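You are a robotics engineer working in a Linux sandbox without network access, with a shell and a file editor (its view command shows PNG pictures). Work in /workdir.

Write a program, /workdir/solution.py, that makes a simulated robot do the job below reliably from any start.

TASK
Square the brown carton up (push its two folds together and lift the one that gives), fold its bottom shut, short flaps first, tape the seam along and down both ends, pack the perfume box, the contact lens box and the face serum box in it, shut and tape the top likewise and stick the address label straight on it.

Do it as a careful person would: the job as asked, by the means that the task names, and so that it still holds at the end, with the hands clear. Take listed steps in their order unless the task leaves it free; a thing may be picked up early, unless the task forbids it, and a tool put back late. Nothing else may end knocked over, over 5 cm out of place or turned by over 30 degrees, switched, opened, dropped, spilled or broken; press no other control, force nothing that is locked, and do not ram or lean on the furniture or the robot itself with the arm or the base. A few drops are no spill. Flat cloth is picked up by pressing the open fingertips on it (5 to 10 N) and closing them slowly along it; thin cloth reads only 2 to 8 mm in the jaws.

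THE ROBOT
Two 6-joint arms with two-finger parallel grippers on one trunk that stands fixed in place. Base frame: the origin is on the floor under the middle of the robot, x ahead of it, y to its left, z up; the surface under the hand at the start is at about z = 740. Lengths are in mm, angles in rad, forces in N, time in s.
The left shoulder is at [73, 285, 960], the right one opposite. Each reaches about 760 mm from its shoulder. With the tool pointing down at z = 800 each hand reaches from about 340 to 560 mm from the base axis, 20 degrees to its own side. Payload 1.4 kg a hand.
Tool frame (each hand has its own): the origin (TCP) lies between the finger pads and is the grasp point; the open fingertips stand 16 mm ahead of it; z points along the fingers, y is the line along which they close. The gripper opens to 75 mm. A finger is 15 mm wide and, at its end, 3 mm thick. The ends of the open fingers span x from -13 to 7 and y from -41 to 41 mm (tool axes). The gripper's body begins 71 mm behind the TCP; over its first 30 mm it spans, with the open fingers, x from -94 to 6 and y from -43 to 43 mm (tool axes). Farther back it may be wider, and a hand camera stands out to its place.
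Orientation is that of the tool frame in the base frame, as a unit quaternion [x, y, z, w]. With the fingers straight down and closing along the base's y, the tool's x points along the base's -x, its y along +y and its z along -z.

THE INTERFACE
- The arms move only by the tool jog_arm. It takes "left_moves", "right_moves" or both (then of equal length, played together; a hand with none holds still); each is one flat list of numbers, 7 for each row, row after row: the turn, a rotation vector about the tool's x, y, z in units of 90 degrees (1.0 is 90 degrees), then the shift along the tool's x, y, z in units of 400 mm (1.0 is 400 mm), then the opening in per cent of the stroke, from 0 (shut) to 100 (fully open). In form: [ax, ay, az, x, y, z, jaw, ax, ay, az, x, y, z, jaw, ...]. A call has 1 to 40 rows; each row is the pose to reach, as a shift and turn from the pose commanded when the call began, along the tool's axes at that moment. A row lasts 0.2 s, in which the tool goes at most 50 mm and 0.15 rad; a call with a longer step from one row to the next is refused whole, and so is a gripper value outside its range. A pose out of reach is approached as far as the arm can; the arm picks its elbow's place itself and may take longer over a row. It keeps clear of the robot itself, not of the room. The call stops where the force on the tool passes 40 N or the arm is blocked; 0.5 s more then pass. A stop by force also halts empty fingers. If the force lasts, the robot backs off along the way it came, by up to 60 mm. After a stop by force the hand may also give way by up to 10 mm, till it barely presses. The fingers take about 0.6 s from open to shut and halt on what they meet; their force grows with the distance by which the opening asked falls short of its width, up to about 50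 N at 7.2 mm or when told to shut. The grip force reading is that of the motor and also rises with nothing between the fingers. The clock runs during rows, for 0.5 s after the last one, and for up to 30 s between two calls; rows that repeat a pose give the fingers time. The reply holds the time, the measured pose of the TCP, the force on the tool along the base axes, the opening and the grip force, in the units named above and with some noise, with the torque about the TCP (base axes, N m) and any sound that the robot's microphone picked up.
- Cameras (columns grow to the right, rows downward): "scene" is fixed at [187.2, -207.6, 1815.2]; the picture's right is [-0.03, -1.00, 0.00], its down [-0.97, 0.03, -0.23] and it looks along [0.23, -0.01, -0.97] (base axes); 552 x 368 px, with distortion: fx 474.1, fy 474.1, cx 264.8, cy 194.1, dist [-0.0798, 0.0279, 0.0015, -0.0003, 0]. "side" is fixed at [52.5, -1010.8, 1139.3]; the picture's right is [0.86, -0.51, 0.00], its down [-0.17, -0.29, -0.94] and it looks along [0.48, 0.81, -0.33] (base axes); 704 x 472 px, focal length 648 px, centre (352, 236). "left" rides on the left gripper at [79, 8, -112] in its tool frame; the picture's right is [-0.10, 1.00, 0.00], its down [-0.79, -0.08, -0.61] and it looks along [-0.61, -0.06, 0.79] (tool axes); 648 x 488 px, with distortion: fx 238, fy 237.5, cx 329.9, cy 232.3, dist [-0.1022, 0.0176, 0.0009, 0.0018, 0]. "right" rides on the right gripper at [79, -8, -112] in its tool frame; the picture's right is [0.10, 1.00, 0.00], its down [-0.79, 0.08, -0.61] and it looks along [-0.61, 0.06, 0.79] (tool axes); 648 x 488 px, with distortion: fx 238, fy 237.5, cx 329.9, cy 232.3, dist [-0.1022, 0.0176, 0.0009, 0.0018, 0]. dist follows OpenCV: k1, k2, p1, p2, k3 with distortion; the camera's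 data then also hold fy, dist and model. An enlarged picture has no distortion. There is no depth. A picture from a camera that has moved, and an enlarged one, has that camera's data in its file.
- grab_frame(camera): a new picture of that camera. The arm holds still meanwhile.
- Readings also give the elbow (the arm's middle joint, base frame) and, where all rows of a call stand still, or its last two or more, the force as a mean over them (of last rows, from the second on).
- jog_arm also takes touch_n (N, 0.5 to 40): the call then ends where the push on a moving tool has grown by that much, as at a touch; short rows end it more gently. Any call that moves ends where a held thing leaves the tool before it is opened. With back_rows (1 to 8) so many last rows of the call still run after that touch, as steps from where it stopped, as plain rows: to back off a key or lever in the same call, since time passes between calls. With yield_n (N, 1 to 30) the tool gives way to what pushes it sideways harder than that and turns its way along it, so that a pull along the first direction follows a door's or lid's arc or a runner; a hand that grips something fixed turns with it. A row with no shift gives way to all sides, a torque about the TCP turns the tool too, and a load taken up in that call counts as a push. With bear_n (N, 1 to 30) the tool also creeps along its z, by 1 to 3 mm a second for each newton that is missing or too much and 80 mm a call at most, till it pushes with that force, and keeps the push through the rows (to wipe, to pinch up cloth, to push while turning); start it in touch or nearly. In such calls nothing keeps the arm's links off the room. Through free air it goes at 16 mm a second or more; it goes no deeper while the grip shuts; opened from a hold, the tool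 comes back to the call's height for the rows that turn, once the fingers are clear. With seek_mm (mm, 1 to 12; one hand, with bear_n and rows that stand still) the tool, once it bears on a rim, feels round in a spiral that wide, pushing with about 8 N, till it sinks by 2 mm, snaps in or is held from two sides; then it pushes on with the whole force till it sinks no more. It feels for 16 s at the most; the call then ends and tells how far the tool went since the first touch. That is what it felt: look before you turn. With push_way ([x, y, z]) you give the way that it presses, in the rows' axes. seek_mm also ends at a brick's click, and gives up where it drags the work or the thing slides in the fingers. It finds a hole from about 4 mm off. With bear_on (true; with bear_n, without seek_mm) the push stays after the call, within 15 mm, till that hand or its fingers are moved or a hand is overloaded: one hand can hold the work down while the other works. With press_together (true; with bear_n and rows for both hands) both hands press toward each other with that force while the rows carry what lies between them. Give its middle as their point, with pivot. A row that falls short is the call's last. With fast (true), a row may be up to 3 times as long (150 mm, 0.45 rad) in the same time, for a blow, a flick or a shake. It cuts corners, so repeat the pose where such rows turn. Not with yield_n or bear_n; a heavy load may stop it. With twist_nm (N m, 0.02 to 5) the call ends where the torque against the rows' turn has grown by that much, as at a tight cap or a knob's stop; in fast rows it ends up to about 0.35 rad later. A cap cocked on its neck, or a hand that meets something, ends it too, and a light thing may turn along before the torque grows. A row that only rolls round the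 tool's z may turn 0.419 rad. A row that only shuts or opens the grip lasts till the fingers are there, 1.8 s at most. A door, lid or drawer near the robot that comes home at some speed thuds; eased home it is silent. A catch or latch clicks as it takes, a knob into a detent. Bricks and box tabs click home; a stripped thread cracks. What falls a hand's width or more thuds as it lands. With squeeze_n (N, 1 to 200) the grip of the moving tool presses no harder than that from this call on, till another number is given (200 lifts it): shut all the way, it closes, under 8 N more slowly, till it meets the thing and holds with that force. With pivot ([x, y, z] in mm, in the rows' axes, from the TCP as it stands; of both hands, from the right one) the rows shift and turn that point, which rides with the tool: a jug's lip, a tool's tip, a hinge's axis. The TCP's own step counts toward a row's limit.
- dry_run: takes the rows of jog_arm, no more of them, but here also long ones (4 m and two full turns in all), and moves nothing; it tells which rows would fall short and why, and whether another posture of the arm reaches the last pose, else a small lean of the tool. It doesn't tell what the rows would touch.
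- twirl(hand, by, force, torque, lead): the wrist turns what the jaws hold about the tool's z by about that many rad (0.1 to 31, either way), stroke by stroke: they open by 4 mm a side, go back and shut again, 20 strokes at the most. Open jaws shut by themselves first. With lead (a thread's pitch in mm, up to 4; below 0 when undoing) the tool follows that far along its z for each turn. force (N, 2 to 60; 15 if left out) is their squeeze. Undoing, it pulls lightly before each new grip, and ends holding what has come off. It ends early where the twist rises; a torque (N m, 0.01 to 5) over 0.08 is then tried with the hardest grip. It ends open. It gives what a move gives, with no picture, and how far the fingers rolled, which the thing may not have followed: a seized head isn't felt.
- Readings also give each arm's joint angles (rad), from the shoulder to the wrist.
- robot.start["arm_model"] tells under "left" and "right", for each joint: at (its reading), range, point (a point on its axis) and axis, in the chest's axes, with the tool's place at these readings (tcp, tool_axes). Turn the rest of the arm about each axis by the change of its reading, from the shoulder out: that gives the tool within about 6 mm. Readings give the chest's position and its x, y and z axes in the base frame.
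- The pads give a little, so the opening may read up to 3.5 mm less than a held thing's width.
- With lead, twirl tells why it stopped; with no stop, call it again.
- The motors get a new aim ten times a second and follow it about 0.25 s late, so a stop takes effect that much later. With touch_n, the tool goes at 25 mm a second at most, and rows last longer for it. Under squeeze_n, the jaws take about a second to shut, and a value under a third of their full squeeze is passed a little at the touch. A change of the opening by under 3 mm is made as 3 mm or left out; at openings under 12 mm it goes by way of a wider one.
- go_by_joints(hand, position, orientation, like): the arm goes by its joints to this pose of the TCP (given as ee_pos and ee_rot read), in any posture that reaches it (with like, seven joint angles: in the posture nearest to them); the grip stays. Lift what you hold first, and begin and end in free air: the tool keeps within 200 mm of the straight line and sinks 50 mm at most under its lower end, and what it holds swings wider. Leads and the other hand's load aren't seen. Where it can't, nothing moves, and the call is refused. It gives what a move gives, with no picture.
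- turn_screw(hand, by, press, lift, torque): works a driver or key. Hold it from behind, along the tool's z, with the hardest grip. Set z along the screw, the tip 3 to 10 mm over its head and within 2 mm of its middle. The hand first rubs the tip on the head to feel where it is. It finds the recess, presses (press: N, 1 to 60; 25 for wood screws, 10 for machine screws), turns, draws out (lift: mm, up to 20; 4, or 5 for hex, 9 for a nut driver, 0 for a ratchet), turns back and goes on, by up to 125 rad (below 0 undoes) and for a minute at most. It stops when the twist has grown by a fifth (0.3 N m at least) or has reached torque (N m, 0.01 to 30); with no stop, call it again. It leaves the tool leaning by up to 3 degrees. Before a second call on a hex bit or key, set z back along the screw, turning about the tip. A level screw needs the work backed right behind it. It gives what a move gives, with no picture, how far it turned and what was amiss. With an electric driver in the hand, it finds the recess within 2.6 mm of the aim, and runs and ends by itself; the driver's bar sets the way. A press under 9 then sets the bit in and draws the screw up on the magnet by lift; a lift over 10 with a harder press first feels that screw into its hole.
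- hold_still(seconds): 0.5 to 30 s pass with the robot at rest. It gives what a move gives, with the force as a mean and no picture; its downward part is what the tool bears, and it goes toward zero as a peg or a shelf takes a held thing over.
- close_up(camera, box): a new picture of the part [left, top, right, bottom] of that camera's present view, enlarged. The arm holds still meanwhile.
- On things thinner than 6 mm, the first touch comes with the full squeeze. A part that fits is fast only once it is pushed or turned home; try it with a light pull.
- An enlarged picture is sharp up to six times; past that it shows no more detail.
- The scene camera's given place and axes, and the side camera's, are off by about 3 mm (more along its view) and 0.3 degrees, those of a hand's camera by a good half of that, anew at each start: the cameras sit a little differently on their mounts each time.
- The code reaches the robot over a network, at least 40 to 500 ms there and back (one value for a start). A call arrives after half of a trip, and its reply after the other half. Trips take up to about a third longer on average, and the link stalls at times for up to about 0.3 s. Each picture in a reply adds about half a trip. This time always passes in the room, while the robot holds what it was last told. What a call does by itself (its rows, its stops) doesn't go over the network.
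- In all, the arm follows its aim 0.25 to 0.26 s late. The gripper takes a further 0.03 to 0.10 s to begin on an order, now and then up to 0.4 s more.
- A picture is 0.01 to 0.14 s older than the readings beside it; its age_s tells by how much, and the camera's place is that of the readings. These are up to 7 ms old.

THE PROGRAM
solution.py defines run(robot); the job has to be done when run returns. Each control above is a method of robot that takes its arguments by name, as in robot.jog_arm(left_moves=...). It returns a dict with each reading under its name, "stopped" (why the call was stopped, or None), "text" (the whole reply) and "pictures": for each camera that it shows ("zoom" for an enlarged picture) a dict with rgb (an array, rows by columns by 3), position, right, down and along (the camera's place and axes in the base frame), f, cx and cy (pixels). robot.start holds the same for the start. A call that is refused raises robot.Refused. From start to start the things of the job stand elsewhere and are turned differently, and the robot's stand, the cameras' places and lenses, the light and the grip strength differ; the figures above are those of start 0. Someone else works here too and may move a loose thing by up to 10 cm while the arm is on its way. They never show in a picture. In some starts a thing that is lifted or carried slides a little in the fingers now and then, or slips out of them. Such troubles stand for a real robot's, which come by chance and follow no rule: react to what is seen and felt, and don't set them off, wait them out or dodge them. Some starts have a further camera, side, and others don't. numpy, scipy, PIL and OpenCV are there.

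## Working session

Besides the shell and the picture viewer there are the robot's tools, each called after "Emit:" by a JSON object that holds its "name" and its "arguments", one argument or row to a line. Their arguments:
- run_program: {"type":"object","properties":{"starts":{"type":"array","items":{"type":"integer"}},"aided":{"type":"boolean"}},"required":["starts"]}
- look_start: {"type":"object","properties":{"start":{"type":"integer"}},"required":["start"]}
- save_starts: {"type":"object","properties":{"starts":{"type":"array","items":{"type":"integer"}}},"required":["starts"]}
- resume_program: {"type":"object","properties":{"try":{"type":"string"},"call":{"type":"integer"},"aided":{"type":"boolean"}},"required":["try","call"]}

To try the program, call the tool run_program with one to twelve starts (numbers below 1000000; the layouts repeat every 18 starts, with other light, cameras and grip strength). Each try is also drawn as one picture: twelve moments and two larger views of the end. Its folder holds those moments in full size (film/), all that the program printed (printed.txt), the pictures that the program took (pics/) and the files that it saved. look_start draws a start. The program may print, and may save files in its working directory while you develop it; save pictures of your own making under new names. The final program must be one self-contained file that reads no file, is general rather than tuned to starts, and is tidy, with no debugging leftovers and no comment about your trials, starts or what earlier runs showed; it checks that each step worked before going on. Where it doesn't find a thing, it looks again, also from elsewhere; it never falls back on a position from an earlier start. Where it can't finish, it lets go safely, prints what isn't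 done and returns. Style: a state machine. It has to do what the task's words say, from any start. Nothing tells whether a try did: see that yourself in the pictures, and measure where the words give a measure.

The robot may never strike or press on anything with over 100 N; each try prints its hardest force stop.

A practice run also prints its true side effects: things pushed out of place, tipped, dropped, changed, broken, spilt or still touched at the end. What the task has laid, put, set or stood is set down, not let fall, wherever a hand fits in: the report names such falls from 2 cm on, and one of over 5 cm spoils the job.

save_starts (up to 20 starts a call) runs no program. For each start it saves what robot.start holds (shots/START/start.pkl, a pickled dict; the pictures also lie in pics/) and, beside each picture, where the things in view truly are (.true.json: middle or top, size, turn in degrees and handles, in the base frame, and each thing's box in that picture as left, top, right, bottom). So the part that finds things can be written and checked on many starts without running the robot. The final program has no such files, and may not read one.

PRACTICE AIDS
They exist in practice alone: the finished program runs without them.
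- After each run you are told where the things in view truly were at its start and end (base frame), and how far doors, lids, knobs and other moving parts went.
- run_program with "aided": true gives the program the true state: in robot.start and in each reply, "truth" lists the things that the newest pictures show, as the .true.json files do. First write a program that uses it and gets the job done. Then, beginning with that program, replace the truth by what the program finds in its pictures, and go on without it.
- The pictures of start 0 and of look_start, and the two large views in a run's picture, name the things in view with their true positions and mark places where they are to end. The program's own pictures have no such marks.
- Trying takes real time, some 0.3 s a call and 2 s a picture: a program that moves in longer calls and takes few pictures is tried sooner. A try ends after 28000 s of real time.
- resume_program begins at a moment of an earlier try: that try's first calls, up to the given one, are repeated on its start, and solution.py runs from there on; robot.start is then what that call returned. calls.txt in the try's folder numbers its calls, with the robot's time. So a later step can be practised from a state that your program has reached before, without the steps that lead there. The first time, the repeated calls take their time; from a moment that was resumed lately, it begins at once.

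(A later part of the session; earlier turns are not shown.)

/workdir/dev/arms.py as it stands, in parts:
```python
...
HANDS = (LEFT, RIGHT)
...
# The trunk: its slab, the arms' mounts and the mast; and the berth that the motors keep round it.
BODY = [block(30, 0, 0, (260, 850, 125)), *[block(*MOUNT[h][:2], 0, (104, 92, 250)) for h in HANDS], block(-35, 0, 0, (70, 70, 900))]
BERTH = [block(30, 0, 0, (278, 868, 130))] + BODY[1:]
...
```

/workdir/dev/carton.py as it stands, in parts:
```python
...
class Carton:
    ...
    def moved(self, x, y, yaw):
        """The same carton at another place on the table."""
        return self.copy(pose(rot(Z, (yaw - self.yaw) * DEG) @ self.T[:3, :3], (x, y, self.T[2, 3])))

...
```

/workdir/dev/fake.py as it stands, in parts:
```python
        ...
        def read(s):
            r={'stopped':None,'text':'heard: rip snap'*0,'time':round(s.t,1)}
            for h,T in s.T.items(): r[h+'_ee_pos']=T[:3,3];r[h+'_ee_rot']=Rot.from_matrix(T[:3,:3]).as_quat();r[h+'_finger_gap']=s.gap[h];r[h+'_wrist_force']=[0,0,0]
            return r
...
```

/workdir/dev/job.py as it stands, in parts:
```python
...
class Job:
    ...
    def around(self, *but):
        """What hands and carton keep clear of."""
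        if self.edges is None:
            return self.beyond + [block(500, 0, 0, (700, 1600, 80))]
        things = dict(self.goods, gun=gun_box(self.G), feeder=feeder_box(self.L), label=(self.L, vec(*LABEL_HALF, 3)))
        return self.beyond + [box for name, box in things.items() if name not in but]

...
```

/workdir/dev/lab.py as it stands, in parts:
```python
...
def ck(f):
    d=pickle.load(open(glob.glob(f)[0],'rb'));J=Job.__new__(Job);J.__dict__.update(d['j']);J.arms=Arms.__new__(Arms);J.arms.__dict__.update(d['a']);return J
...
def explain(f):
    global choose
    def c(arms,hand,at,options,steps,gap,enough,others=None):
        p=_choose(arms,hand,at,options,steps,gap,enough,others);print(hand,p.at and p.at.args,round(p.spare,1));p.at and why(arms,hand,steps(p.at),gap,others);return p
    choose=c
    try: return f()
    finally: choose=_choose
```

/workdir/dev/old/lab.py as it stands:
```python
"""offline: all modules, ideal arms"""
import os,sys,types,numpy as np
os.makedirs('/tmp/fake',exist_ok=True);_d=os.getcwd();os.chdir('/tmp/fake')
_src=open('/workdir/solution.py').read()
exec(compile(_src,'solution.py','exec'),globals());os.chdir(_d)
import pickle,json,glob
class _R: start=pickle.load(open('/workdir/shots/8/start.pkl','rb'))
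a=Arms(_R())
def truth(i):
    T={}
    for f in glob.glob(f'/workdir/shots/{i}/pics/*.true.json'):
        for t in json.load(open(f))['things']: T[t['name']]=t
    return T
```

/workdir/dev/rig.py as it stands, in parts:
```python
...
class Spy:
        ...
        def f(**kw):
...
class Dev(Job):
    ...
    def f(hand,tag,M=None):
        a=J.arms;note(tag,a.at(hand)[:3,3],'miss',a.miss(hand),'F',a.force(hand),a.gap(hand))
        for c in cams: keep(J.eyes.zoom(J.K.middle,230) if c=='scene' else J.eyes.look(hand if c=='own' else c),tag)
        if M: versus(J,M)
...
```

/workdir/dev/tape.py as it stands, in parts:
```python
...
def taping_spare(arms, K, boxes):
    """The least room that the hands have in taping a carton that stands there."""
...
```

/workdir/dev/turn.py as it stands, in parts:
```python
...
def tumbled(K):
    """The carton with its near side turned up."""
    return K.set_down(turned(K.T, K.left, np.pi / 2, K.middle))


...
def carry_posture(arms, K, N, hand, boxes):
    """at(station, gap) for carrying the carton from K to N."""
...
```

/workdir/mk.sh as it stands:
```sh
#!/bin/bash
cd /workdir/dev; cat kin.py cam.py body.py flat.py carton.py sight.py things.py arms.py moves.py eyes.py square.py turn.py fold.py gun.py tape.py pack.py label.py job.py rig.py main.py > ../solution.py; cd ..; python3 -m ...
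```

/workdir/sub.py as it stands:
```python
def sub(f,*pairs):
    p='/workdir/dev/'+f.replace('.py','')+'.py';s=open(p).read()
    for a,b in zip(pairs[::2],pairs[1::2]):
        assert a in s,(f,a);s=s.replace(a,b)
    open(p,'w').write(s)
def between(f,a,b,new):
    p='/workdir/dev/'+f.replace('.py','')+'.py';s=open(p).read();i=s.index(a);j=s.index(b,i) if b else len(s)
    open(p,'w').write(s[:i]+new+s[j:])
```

```bash
cd /workdir; python3 - <<'E'
import sys;sys.path.insert(0,'.')
from sub import *
sub('arms','(70, 70, 900)','(52, 52, 900)')
E
./mk.sh; cat > /tmp/x.py <<'E'
exec(open('/workdir/dev/lab.py').read())
J=ck(sorted(glob.glob(f'/workdir/runs/083_start38/turn_over_*.ck'))[0]);a=J.arms;K=J.K;boxes=J.around()
N=tumbled(K).moved(420,-140,0)
for h in HANDS: explain(lambda:carry_posture(a,K,N,h,boxes))
for x in (345,365,385,405,425): print(x,[[round(taping_spare(a,K.moved(x,y,w),J.around('gun'))) for w in (33,38,43,48)] for y in (-80,-110,-140,-170,-200)])
for s,n in ((41,'perfume box'),(42,'contact lens box'),(47,'perfume box'),(40,'perfume box')):
    print(s,[ck(f).goods[n][0][:2,3].round().tolist() for f in sorted(glob.glob(f'/workdir/runs/083_start{s}/clear_table_*.ck'),key=lambda f:int(f.split('_')[-1][:-3]))])
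E
python3 /tmp/x.py; grep -m2 -h "  . good" runs/083_start4[12]/log.txt; cat dev/things.py | sed -n '/^GOODS/,/^def fit_good/p'
```

```text
left ((42, 0),) 8
  0 reach 12 j5 avoid 22(box10,ball17) touch 141(box0,ball0) own 46 
  1 reach 94 j4 avoid 22(box10,ball17) touch 136(box0,ball0) own 182 
  2 reach 14 j5 avoid 186(box1,ball45) touch 17(box3,ball9) own 60 
  3 reach 81 j5 avoid 168(box6,ball16) touch 17(box3,ball9) own 137 
  4 reach 96 j4 avoid 70(box6,ball45) touch 17(box3,ball9) own 182 
  5 reach 14 j5 avoid - touch 215(box0,ball1) own 126 
  6 reach 91 j4 avoid - touch 200(box0,ball0) own 169 
right ((36, 45),) -8.4
  0 reach 15 j3 avoid 23(box8,ball0) touch 145(box0,ball9) own 150 
  1 reach 87 j2 avoid 23(box8,ball0) touch 139(box0,ball0) own 144 
  2 reach 27 j3 avoid 72(box0,ball57) touch 13(box1,ball1) own 147 
  3 reach 66 j3 avoid 170(box0,ball57) touch 14(box1,ball1) own 131 
  4 reach 83 j2 avoid 145(box4,ball43) touch 14(box1,ball1) own 144 
  5 reach -8 j3 avoid - touch 203(box0,ball10) own 120 
  6 reach 65 j2 avoid - touch 195(box0,ball10) own 98 
345 [[-6, -10, -20, -27], [-4, -9, -17, -39], [1, -7, -27, -40], [1, -13, -28, -37], [1, -13, -28, -11]]
365 [[-21, 6, -4, -10], [-10, 6, -1, -17], [-1, 6, -5, -17], [6, 6, -5, -16], [-9, 6, -4, -7]]
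385 [[-27, -9, 6, 6], [-15, 4, 6, 4], [-5, 6, 6, 5], [-13, 6, 6, 6], [-56, -8, 6, -52]]
405 [[-29, -12, 6, 6], [-16, -3, 6, 6], [-33, 6, 6, 6], [-59, -9, 6, -21], [-71, -51, -2, -64]]
425 [[-33, -13, 2, -7], [-55, -5, 6, -7], [-65, -14, 6, -15], [-75, -55, -5, -58], [-87, -66, -51, -77]]
41 [[387.0, 9.0], [425.0, 63.0], [330.0, 295.0], [330.0, 295.0]]
42 [[423.0, 19.0], [452.0, 56.0], [338.0, 212.0]]
47 [[401.0, -1.0], [404.0, -1.0], [447.0, 48.0]]
40 [[287.0, 93.0], [294.0, 90.0], [294.0, 90.0], [360.0, 116.0], [278.0, 166.0]]
  . good perfume box [1.6 2.9] [44. 23. 18.] 1.0
  . good perfume box [2.  4.8] [44. 23. 18.] 0.63
  . good contact lens box [-4.7  7.4] [48. 22. 13.] 0.53
  . good contact lens box [-2.9  4.3] [48. 22. 13.] 0.73
GOODS = {"face serum box": (GREEN, vec(92, 34, 34)), "contact lens box": (BLUE, vec(96, 44, 26)),
         "perfume box": (PINK, vec(88, 46, 36))}
# The label's frame: origin in its middle, x along it away from the end that overhangs its feeder, z up.
LABEL_HALF, LABEL_LEVEL, FEEDER = vec(50, 30), 815.0, (vec(33, 0, -37.5), vec(60, 59, 37.5))


def shows(view, mask, points):
    """The share of the points in view that lie in a mask, and the share that are in view."""
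    px = view.project(points)
    px = px[view.inside(px, 1)].round().astype(int)
    if view.hidden is not None:
        px = px[~view.hidden[px[:, 1], px[:, 0]]]
    return mask[px[:, 1], px[:, 0]].sum() / max(len(px), 1), len(px) / len(points)


def face(T, x0, x1, y0, y1, z):
    """Points on a rectangle of a thing."""
    return apply(T, [(x, y, z) for x in np.linspace(x0, x1, 12) for y in np.linspace(y0, y1, 7)])


def bare_table(view):
    return (np.linalg.norm(view.chroma, axis=2) < 0.09) & (view.grey > 0.74)


def table_edges(view):
    """The x of the table's front edge and the y of its left one, or of where it goes out of sight."""
    plan = Plan(view, TABLE, 4.0, (120, -700), (700, 560))
    bare = (plan.of(bare_table(view)) > 0.5) & plan.seen
    bare = cv2.morphologyEx(bare.astype(np.uint8), cv2.MORPH_OPEN, np.ones((4, 4), np.uint8))
    _, labels, stats, _ = cv2.connectedComponentsWithStats(bare)
    bare = stats[labels, 4] * (labels > 0) > 500
    fronts, lefts = bare.argmax(1)[bare.any(1)], len(bare) - bare[::-1].argmax(0)[bare.any(0)]
    return plan.origin[:2] + plan.step * vec(np.percentile(fronts, 25), np.percentile(lefts, 70))


def guess_good(view, name, floor=TABLE, low=(150, -480), high=(720, 520)):
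    """A box's pose and half sizes, roughly."""
    colour, size = GOODS[name]
    mask, (a, b) = view.mask(colour), size[:2] / 2
    parts = [(mask, oblong(-a, a, -b, b), 1.6), (mask, oblong(-a - 20, a + 20, -b - 20, b + 20), -1.2)]
    B, value = Plan(view, floor + size[2] * 0.7, 2.5, low, high).match(parts, np.arange(0, 180, 6) * DEG)
    return (pose(B[:3, :3], (*B[:2, 3], floor + size[2] / 2)), size / 2) if value > 0.3 else None


def fit_good(view, name, box):
```

```bash
cd /workdir; wc -l dev/*.py; cat dev/arms.py
```

```text
   277 dev/arms.py
    62 dev/body.py
   231 dev/cam.py
    97 dev/carton.py
   107 dev/eyes.py
    69 dev/fake.py
    37 dev/flat.py
   183 dev/fold.py
   124 dev/gun.py
   553 dev/job.py
   131 dev/kin.py
    38 dev/lab.py
   111 dev/label.py
     1 dev/main.py
    75 dev/moves.py
   110 dev/pack.py
    79 dev/rig.py
   140 dev/sight.py
   189 dev/square.py
   176 dev/tape.py
    85 dev/things.py
   170 dev/turn.py
  3045 total

# ---------------------------------------------------------------- moving the arms

HANDS = (LEFT, RIGHT)
OTHER = {LEFT: RIGHT, RIGHT: LEFT}
STROKE = 75.0
STIFFNESS = vec(370, 370, 280, 20, 16, 15) * 1000
# The trunk: its slab, the arms' mounts and the mast; and the berth that the motors keep round it.
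BODY = [block(30, 0, 0, (260, 850, 125)), *[block(*MOUNT[h][:2], 0, (104, 92, 250)) for h in HANDS], block(-35, 0, 0, (52, 52, 900))]
BERTH = [block(30, 0, 0, (278, 868, 130))] + BODY[1:]
TOP = pose(np.eye(3), (900, 0, TABLE - 50)), vec(780, 1500, 50)


class Trouble(Exception):
    """A step can't go on as planned."""


class Spent(Trouble):
    """A step has failed too often."""


def down(yaw=0.0, pitch=0.0, roll=0.0):
    """Tool axes pointing down, turned by yaw; the fingers lean outward by pitch and to the left by roll (degrees)."""
    return rot(Z, yaw * DEG) @ rot(Y, -pitch * DEG) @ rot(X, roll * DEG) @ np.diag([-1.0, 1, -1])


PARK = {LEFT: pose(down(72), (160, 600, 975)), RIGHT: pose(down(-72), (160, -600, 975))}


def placed(R, point, on_tool=TIP):
    """The tool pose with axes R that puts a point of the tool at a given place."""
    return pose(R, np.asarray(point, float) - R @ np.asarray(on_tool, float))


class Arms:
    """Both arms, in true poses: what the motors read is corrected by each arm's joint offsets and shift."""

    def __init__(self, robot):
        self.robot, self.reading = robot, robot.start
        self.fix = {h: np.zeros(9) for h in HANDS}
        self.sent = {h: self.raw(h) for h in HANDS}
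        self.jaw = {h: 100.0 for h in HANDS}
        self.load = {h: None for h in HANDS}
        self.random = np.random.default_rng(0)
        self.heard = ""
        self.adrift = set()
        self.guard = None

    def raw(self, hand):
        return pose(Rot.from_quat(self.reading[hand + "_ee_rot"]).as_matrix(), self.reading[hand + "_ee_pos"])

    def joints(self, hand):
        return np.delete(np.array(self.reading[hand + "_joint angles"], float), 2)

    def true(self, hand, T, fix=None):
        fix = self.fix[hand] if fix is None else fix
        return shifted(chain(hand, solve(hand, T)[0] + fix[:6])[0], fix[6:])

    def solve(self, hand, T):
        """The motors' angles for a true pose, and their distance from the joints' ends."""
        q, margin = solve(hand, shifted(T, -self.fix[hand][6:]))
        own = q - self.fix[hand][:6]
        return own, min(margin, np.min(own - Q_LOW), np.min(Q_HIGH - own))

    def forward(self, hand, q):
        return shifted(chain(hand, q + self.fix[hand][:6])[0], self.fix[hand][6:])

    def at(self, hand):
        return self.true(hand, self.raw(hand))

    def aim(self, hand):
        return self.true(hand, self.sent[hand])

    def miss(self, hand, T=None):
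        """How far the fingertips are from where they are aimed, or from where they would be with the tool at T."""
        return apply(self.at(hand), TIP) - apply(self.aim(hand) if T is None else T, TIP)

    def gap(self, hand):
        return float(self.reading[hand + "_finger_gap"])

    def force(self, hand):
        return np.array(self.reading.get(hand + "_mean force", self.reading[hand + "_wrist_force"]), float)

    def balls(self, hand, T=None, gap=None):
        T = self.at(hand) if T is None else T
        return balls_at(hand, T, self.gap(hand) if gap is None else gap, self.load[hand])

    def rest(self, seconds=0.5):
        self.reading = self.robot.hold_still(seconds=seconds)

    def play(self, paths, jaws=None, **options):
        """Plays true poses as rows. Returns why it was stopped, or None."""
        self.jaw.update(jaws or {})
        count = max(map(len, paths.values()))
        raws = {}
        for hand, path in paths.items():
            solved = [self.solve(hand, T) for T in path]
            if min(margin for _, margin in solved) < 0:
                raise Trouble(f"the {hand} hand can't reach that far")
            raws[hand] = [chain(hand, q)[0] for q, _ in solved]
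            raws[hand] += raws[hand][-1:] * (count - len(path))
        for first in range(0, count, 40):
            rows = {}
            for hand, path in raws.items():
                steps = [inv(self.sent[hand]) @ T for T in path[first:first + 40]]
                rows[hand + "_moves"] = [float(v) for D in steps
                                         for v in (*rotvec(D[:3, :3]) / (np.pi / 2), *D[:3, 3] / 400, self.jaw[hand])]
            self.reading = self.robot.jog_arm(**rows, **options)
            self.heard += "".join(line for line in self.reading["text"].split("\n") if "heard" in line)
            self.sent.update({hand: path[:first + 40][-1] for hand, path in raws.items()})
            if self.reading["stopped"]:
                self.sent = {h: self.raw(h) for h in HANDS}
                return self.reading["stopped"]
            if "out of reach" in self.reading["text"]:
                self.adrift.update(raws)
                lost = [h for h in raws if apart(self.sent[h], self.raw(h))[0] > 20]
                self.sent.update({h: self.raw(h) for h in lost})
                if lost:
                    raise Trouble("an arm fell short of its way")
        return None

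    def regain(self, hand):
        """After a row that fell short the robot's aim isn't known; in free air this gives it a known one."""
        if hand in self.adrift:
            T = self.sent[hand]
            self.reading = self.robot.go_by_joints(
                hand=hand, position=T[:3, 3].tolist(), orientation=Rot.from_matrix(T[:3, :3]).as_quat().tolist(),
                like=list(self.reading[hand + "_joint angles"]))
            self.adrift.discard(hand)

    def follow(self, ways, speed=150.0, spin=0.5, jaws=None, **options):
        """Takes each hand from its aim through its poses, all in step, setting off and arriving gently."""
        count = max(map(len, ways.values()))
        ways = {h: [self.aim(h)] + list(w) + list(w[-1:]) * (count - len(w)) for h, w in ways.items()}
        times = [0.0]
        for i in range(count):
            need = 1e-4
            for hand, way in ways.items():
                far, turn = apart(way[i], way[i + 1])
                swing = np.abs(self.solve(hand, way[i])[0] - self.solve(hand, way[i + 1])[0]).max()
                need = max(need, far / min(speed, 220), turn / min(spin, 0.65), swing / 0.8)
            times.append(times[-1] + need)
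        rows = int(np.ceil(times[-1] / 0.2)) + (1 if times[-1] > 0.4 else 0)
        pace = np.ones(rows)
        pace[[0, -1]] = 0.5
        moments = np.interp(np.cumsum(pace) / pace.sum() * times[-1], times, np.arange(count + 1))
        legs = np.minimum(moments.astype(int), count - 1)
        paths = {h: [blend(w[i], w[i + 1], m - i) for i, m in zip(legs, moments)] for h, w in ways.items()}
        return self.play(paths, jaws, **options)

    def move(self, hand, *way, **options):
        return self.follow({hand: way}, **options)

    def shift(self, hand, by, **options):
        return self.move(hand, shifted(self.aim(hand), np.asarray(by, float)), **options)

    def back_off(self, hand, way=None):
        """Draws the hand back from where it stands, as far as it can: along its fingers unless a way is given, else upward."""
        T = self.at(hand)
        room = min(self.own_room(hand, T, self.balls(hand, T)), 10) - 1

        def free(P):
            return self.solve(hand, P)[1] > 0.01 and self.own_room(hand, P, self.balls(hand, P)) > room

        ways = (-T[:3, 2] if way is None else way, unit(Z - T[:3, 2]), Z)
        stops = max((list(takewhile(free, [shifted(T, d * w) for d in (0, 15, 30, 45, 60)])) for w in ways), key=len)
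        if apart(T, PARK[hand])[0] > 60:
            self.move(hand, self.aim(hand), *stops, speed=60)

    def grip(self, hand, opening, **options):
        """Opens or shuts the fingers to so many mm."""
        return self.play({hand: [self.aim(hand)]}, {hand: float(np.clip(opening / STROKE * 100, 0, 100))}, **options)

    def settle(self, goals, within=0.6, tries=3):
        """Trims the aims till the hands are read at their goals."""
        for _ in range(tries):
            off = {h: T for h, T in goals.items()
                   if apart(T, self.at(h))[0] > within or apart(T, self.at(h))[1] > within / 100}
            if not off:
                return
            self.follow({h: [T @ inv(self.at(h)) @ self.aim(h)] for h, T in off.items()})

    def levers(self, hand, T, on_tool):
        """Joint torques (N mm) for each newton along the base axes at a point of the tool."""
        _, points, axes = chain(hand, self.solve(hand, T)[0] + self.fix[hand][:6])
        return np.cross(axes, apply(T, on_tool) - self.fix[hand][6:] - points)

    def exerting(self, hand, T, *pushes):
        """The aim at which the soft arm stands at T while it exerts these (point of the tool, force)."""
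        torque = sum(self.levers(hand, T, point) @ force for point, force in pushes)
        return self.forward(hand, self.solve(hand, T)[0] + torque / STIFFNESS)

    def felt(self, hand, on_tool, *known):
        """The force that the tool exerts at a point, besides the known ones, judged by how the joints give way."""
        T = self.at(hand)
        give = self.solve(hand, self.aim(hand))[0] - self.solve(hand, T)[0]
        give -= sum(self.levers(hand, T, point) @ force for point, force in known) / STIFFNESS
        return np.linalg.lstsq(self.levers(hand, T, on_tool) / STIFFNESS[:, None], give, rcond=None)[0]

    def press_through(self, ways, speed=50.0):
        """Leads loaded hands through poses, adding to each pose what the arm has given way so far."""
        for goals in zip(*ways.values()):
            aims = {}
            for hand, T in zip(ways, goals):
                give = self.solve(hand, self.aim(hand))[0] - self.solve(hand, self.at(hand))[0]
                aims[hand] = [self.forward(hand, self.solve(hand, T)[0] + give)]
            stopped = self.follow(aims, speed)
            if stopped:
                return stopped
        return None

    def own_room(self, hand, T, balls):
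        """How far the balls stay from their own upper arm, and from the berth that the motors keep round the trunk."""
        read = carried(T @ inv(chain(hand, self.solve(hand, T)[0])[0]), balls)
        read[CAMERA_BALL, 3] -= 9
        return min(clearance(read, BERTH), own_clearance(hand, T, balls))

    def room(self, hand, T, boxes, others, gap=None):
        """How far hand, load and arm stay from the boxes, the table, the trunk and the other arm's balls."""
        balls = self.balls(hand, T, gap)
        return min(clearance(balls, boxes + [TOP]), ball_clearance(balls, others) - 10, self.own_room(hand, T, balls))

    def route(self, hand, goal, boxes, keep=20.0):
        """Poses that lead the hand by its joints to the goal, clear of everything."""
        others = self.balls(OTHER[hand])
        start = self.aim(hand)
        (first, _), (last, margin) = self.solve(hand, start), self.solve(hand, goal)
        if margin < 0:
            raise Trouble(f"the {hand} hand can't reach that far")
        ends = [(T, self.room(hand, T, boxes, others)) for T in (start, goal)]
        if ends[1][1] < 0:
            raise Trouble(f"no room for the {hand} hand there")

        def poses(a, b):
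            n = int(np.abs(b - a).max() / 0.05) + 1
            return [self.forward(hand, a + (b - a) * (i + 1) / n) for i in range(n)]

        def clear(a, b):
            way = poses(a, b)
            for T in way[len(way) // 2::2] + way[::2]:
                need = min([keep] + [room - 2 + 0.15 * apart(T, end)[0] for end, room in ends])
                if self.room(hand, T, boxes, others) < need:
                    return False
            return True

        def lifted(T, q):
            ups = [self.solve(hand, shifted(T, dz * Z + dx * X)) for dz in (60, 130, 210, 300) for dx in (0, -60)]
            return [q] + [up for up, margin in ups if margin > 0.02 and clear(q, up)]

        def length(stops):
            return sum(np.abs(b - a).max() for a, b in zip(stops[:-1], stops[1:]))

        def joined(stops):
            return [T for a, b in zip(stops[:-1], stops[1:]) for T in poses(a, b)]

        if clear(first, last):
            return poses(first, last)
        outs, ins = lifted(start, first), lifted(goal, last)
        for stops in sorted(([first, a, b, last] for a in outs for b in ins), key=length):
            if clear(stops[1], stops[2]):
                return joined(stops)
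        for attempt in range(150):
            a, b = outs[self.random.integers(len(outs))], ins[self.random.integers(len(ins))]
            via = np.clip((a + b) / 2 + self.random.normal(0, 0.25 + attempt / 200, 6), Q_LOW + 0.15, Q_HIGH - 0.15)
            same = np.abs(self.solve(hand, self.forward(hand, via))[0] - via).max() < 1e-3
            way = joined([first, a, via, b, last]) if same and clear(a, via) and clear(via, b) else None
            if way and min(self.solve(hand, T)[1] for T in way) > 0:
                return way
        raise Trouble(f"no clear way for the {hand} hand")

    def travel(self, hand, goal, boxes, keep=20.0, guarded=True):
        """Takes the hand to a pose, and lets the guard see whether the work is still where it was."""
        stopped = self.follow({hand: self.route(hand, goal, boxes, keep)}, 220, 0.65)
        if stopped:
            raise Trouble(f"the {hand} hand was stopped on its way: {stopped}")
        if guarded and self.guard:
            self.guard()
```

```bash
cd /workdir; cat dev/moves.py
```

```text
# ---------------------------------------------------------------- choosing postures

Posture = namedtuple("Posture", "spare at")


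def choices(*ranges):
    """All combinations, those of early entries first."""
    indices = sorted(product(*(range(len(r)) for r in ranges)), key=sum)
    return [tuple(r[i] for r, i in zip(ranges, index)) for index in indices]


def score(arms, hand, steps, gap, others, enough, beat):
    """The least of reach margin (in half degrees) and clearance (mm) over steps: (pose, boxes to avoid, boxes the tip may touch)."""
    worst = enough
    for T, _, _ in steps:
        worst = min(worst, arms.solve(hand, T)[1] / DEG * 2 - 6)
        if worst <= beat:
            return worst
    for T, avoid, touch in steps:
        balls = arms.balls(hand, T, gap)
        depth = (balls[:, :3] - T[:3, 3]) @ T[:3, 2] + balls[:, 3]
        hind = balls[(depth < -12) | (np.arange(len(balls)) >= 2 * len(FINGER))]
        worst = min(worst, clearance(balls, avoid), clearance(hind, touch + [TOP]), arms.own_room(hand, T, balls))
        if others is not None:
            worst = min(worst, ball_clearance(balls, others) - 10)
        if worst <= beat:
            break
    return worst


def choose(arms, hand, at, options, steps, gap, enough, others=None):
    """Of the postures at(option, ...), the first whose steps have enough room, else the one with most."""
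    top = Posture(-np.inf, None)
    for option in options:
        posture = partial(at, option)
        spare = score(arms, hand, steps(posture), gap, others, enough, top.spare)
        if spare > top.spare:
            top = Posture(spare, posture)
        if spare >= enough:
            break
    return top


def need(posture, what, least=0.0):
    """A posture's poses, if it has room."""
    if posture.spare < least:
        raise Trouble(f"no room to {what}")
    return posture.at


def leaning(away, lean, x):
    """Tool axes pointing down, the hand leaning by so many degrees toward a level direction."""
    return frame(-Z * np.cos(lean * DEG) - away * np.sin(lean * DEG), x)


def carton_room(K, boxes):
    """How far the carton stays from the boxes."""
    points = np.vstack([apply(T, RIM[::2] * half) for T, half in K.panels()])
    return clearance(np.column_stack([points, np.full(len(points), BOARD / 2)]), boxes + BODY)


def bearing(arms, hand, T, force):
    """The aim for T, taken to the height that the fingertips have now, at which they exert that force."""
    return arms.exerting(hand, shifted(T, arms.miss(hand, T)[2] * Z), (TIP, force))


def touch_down(arms, goals, force):
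    """Lowers the fingertips till they bear on something with that force."""
    for _ in range(8):
        before = [arms.at(h)[2, 3] for h in goals]
        arms.follow({h: [bearing(arms, h, T, -force * Z)] for h, T in goals.items()}, 30)
        if max(z - arms.at(h)[2, 3] for z, h in zip(before, goals)) < 0.3:
            return
    raise Trouble("the fingertips met nothing")
```

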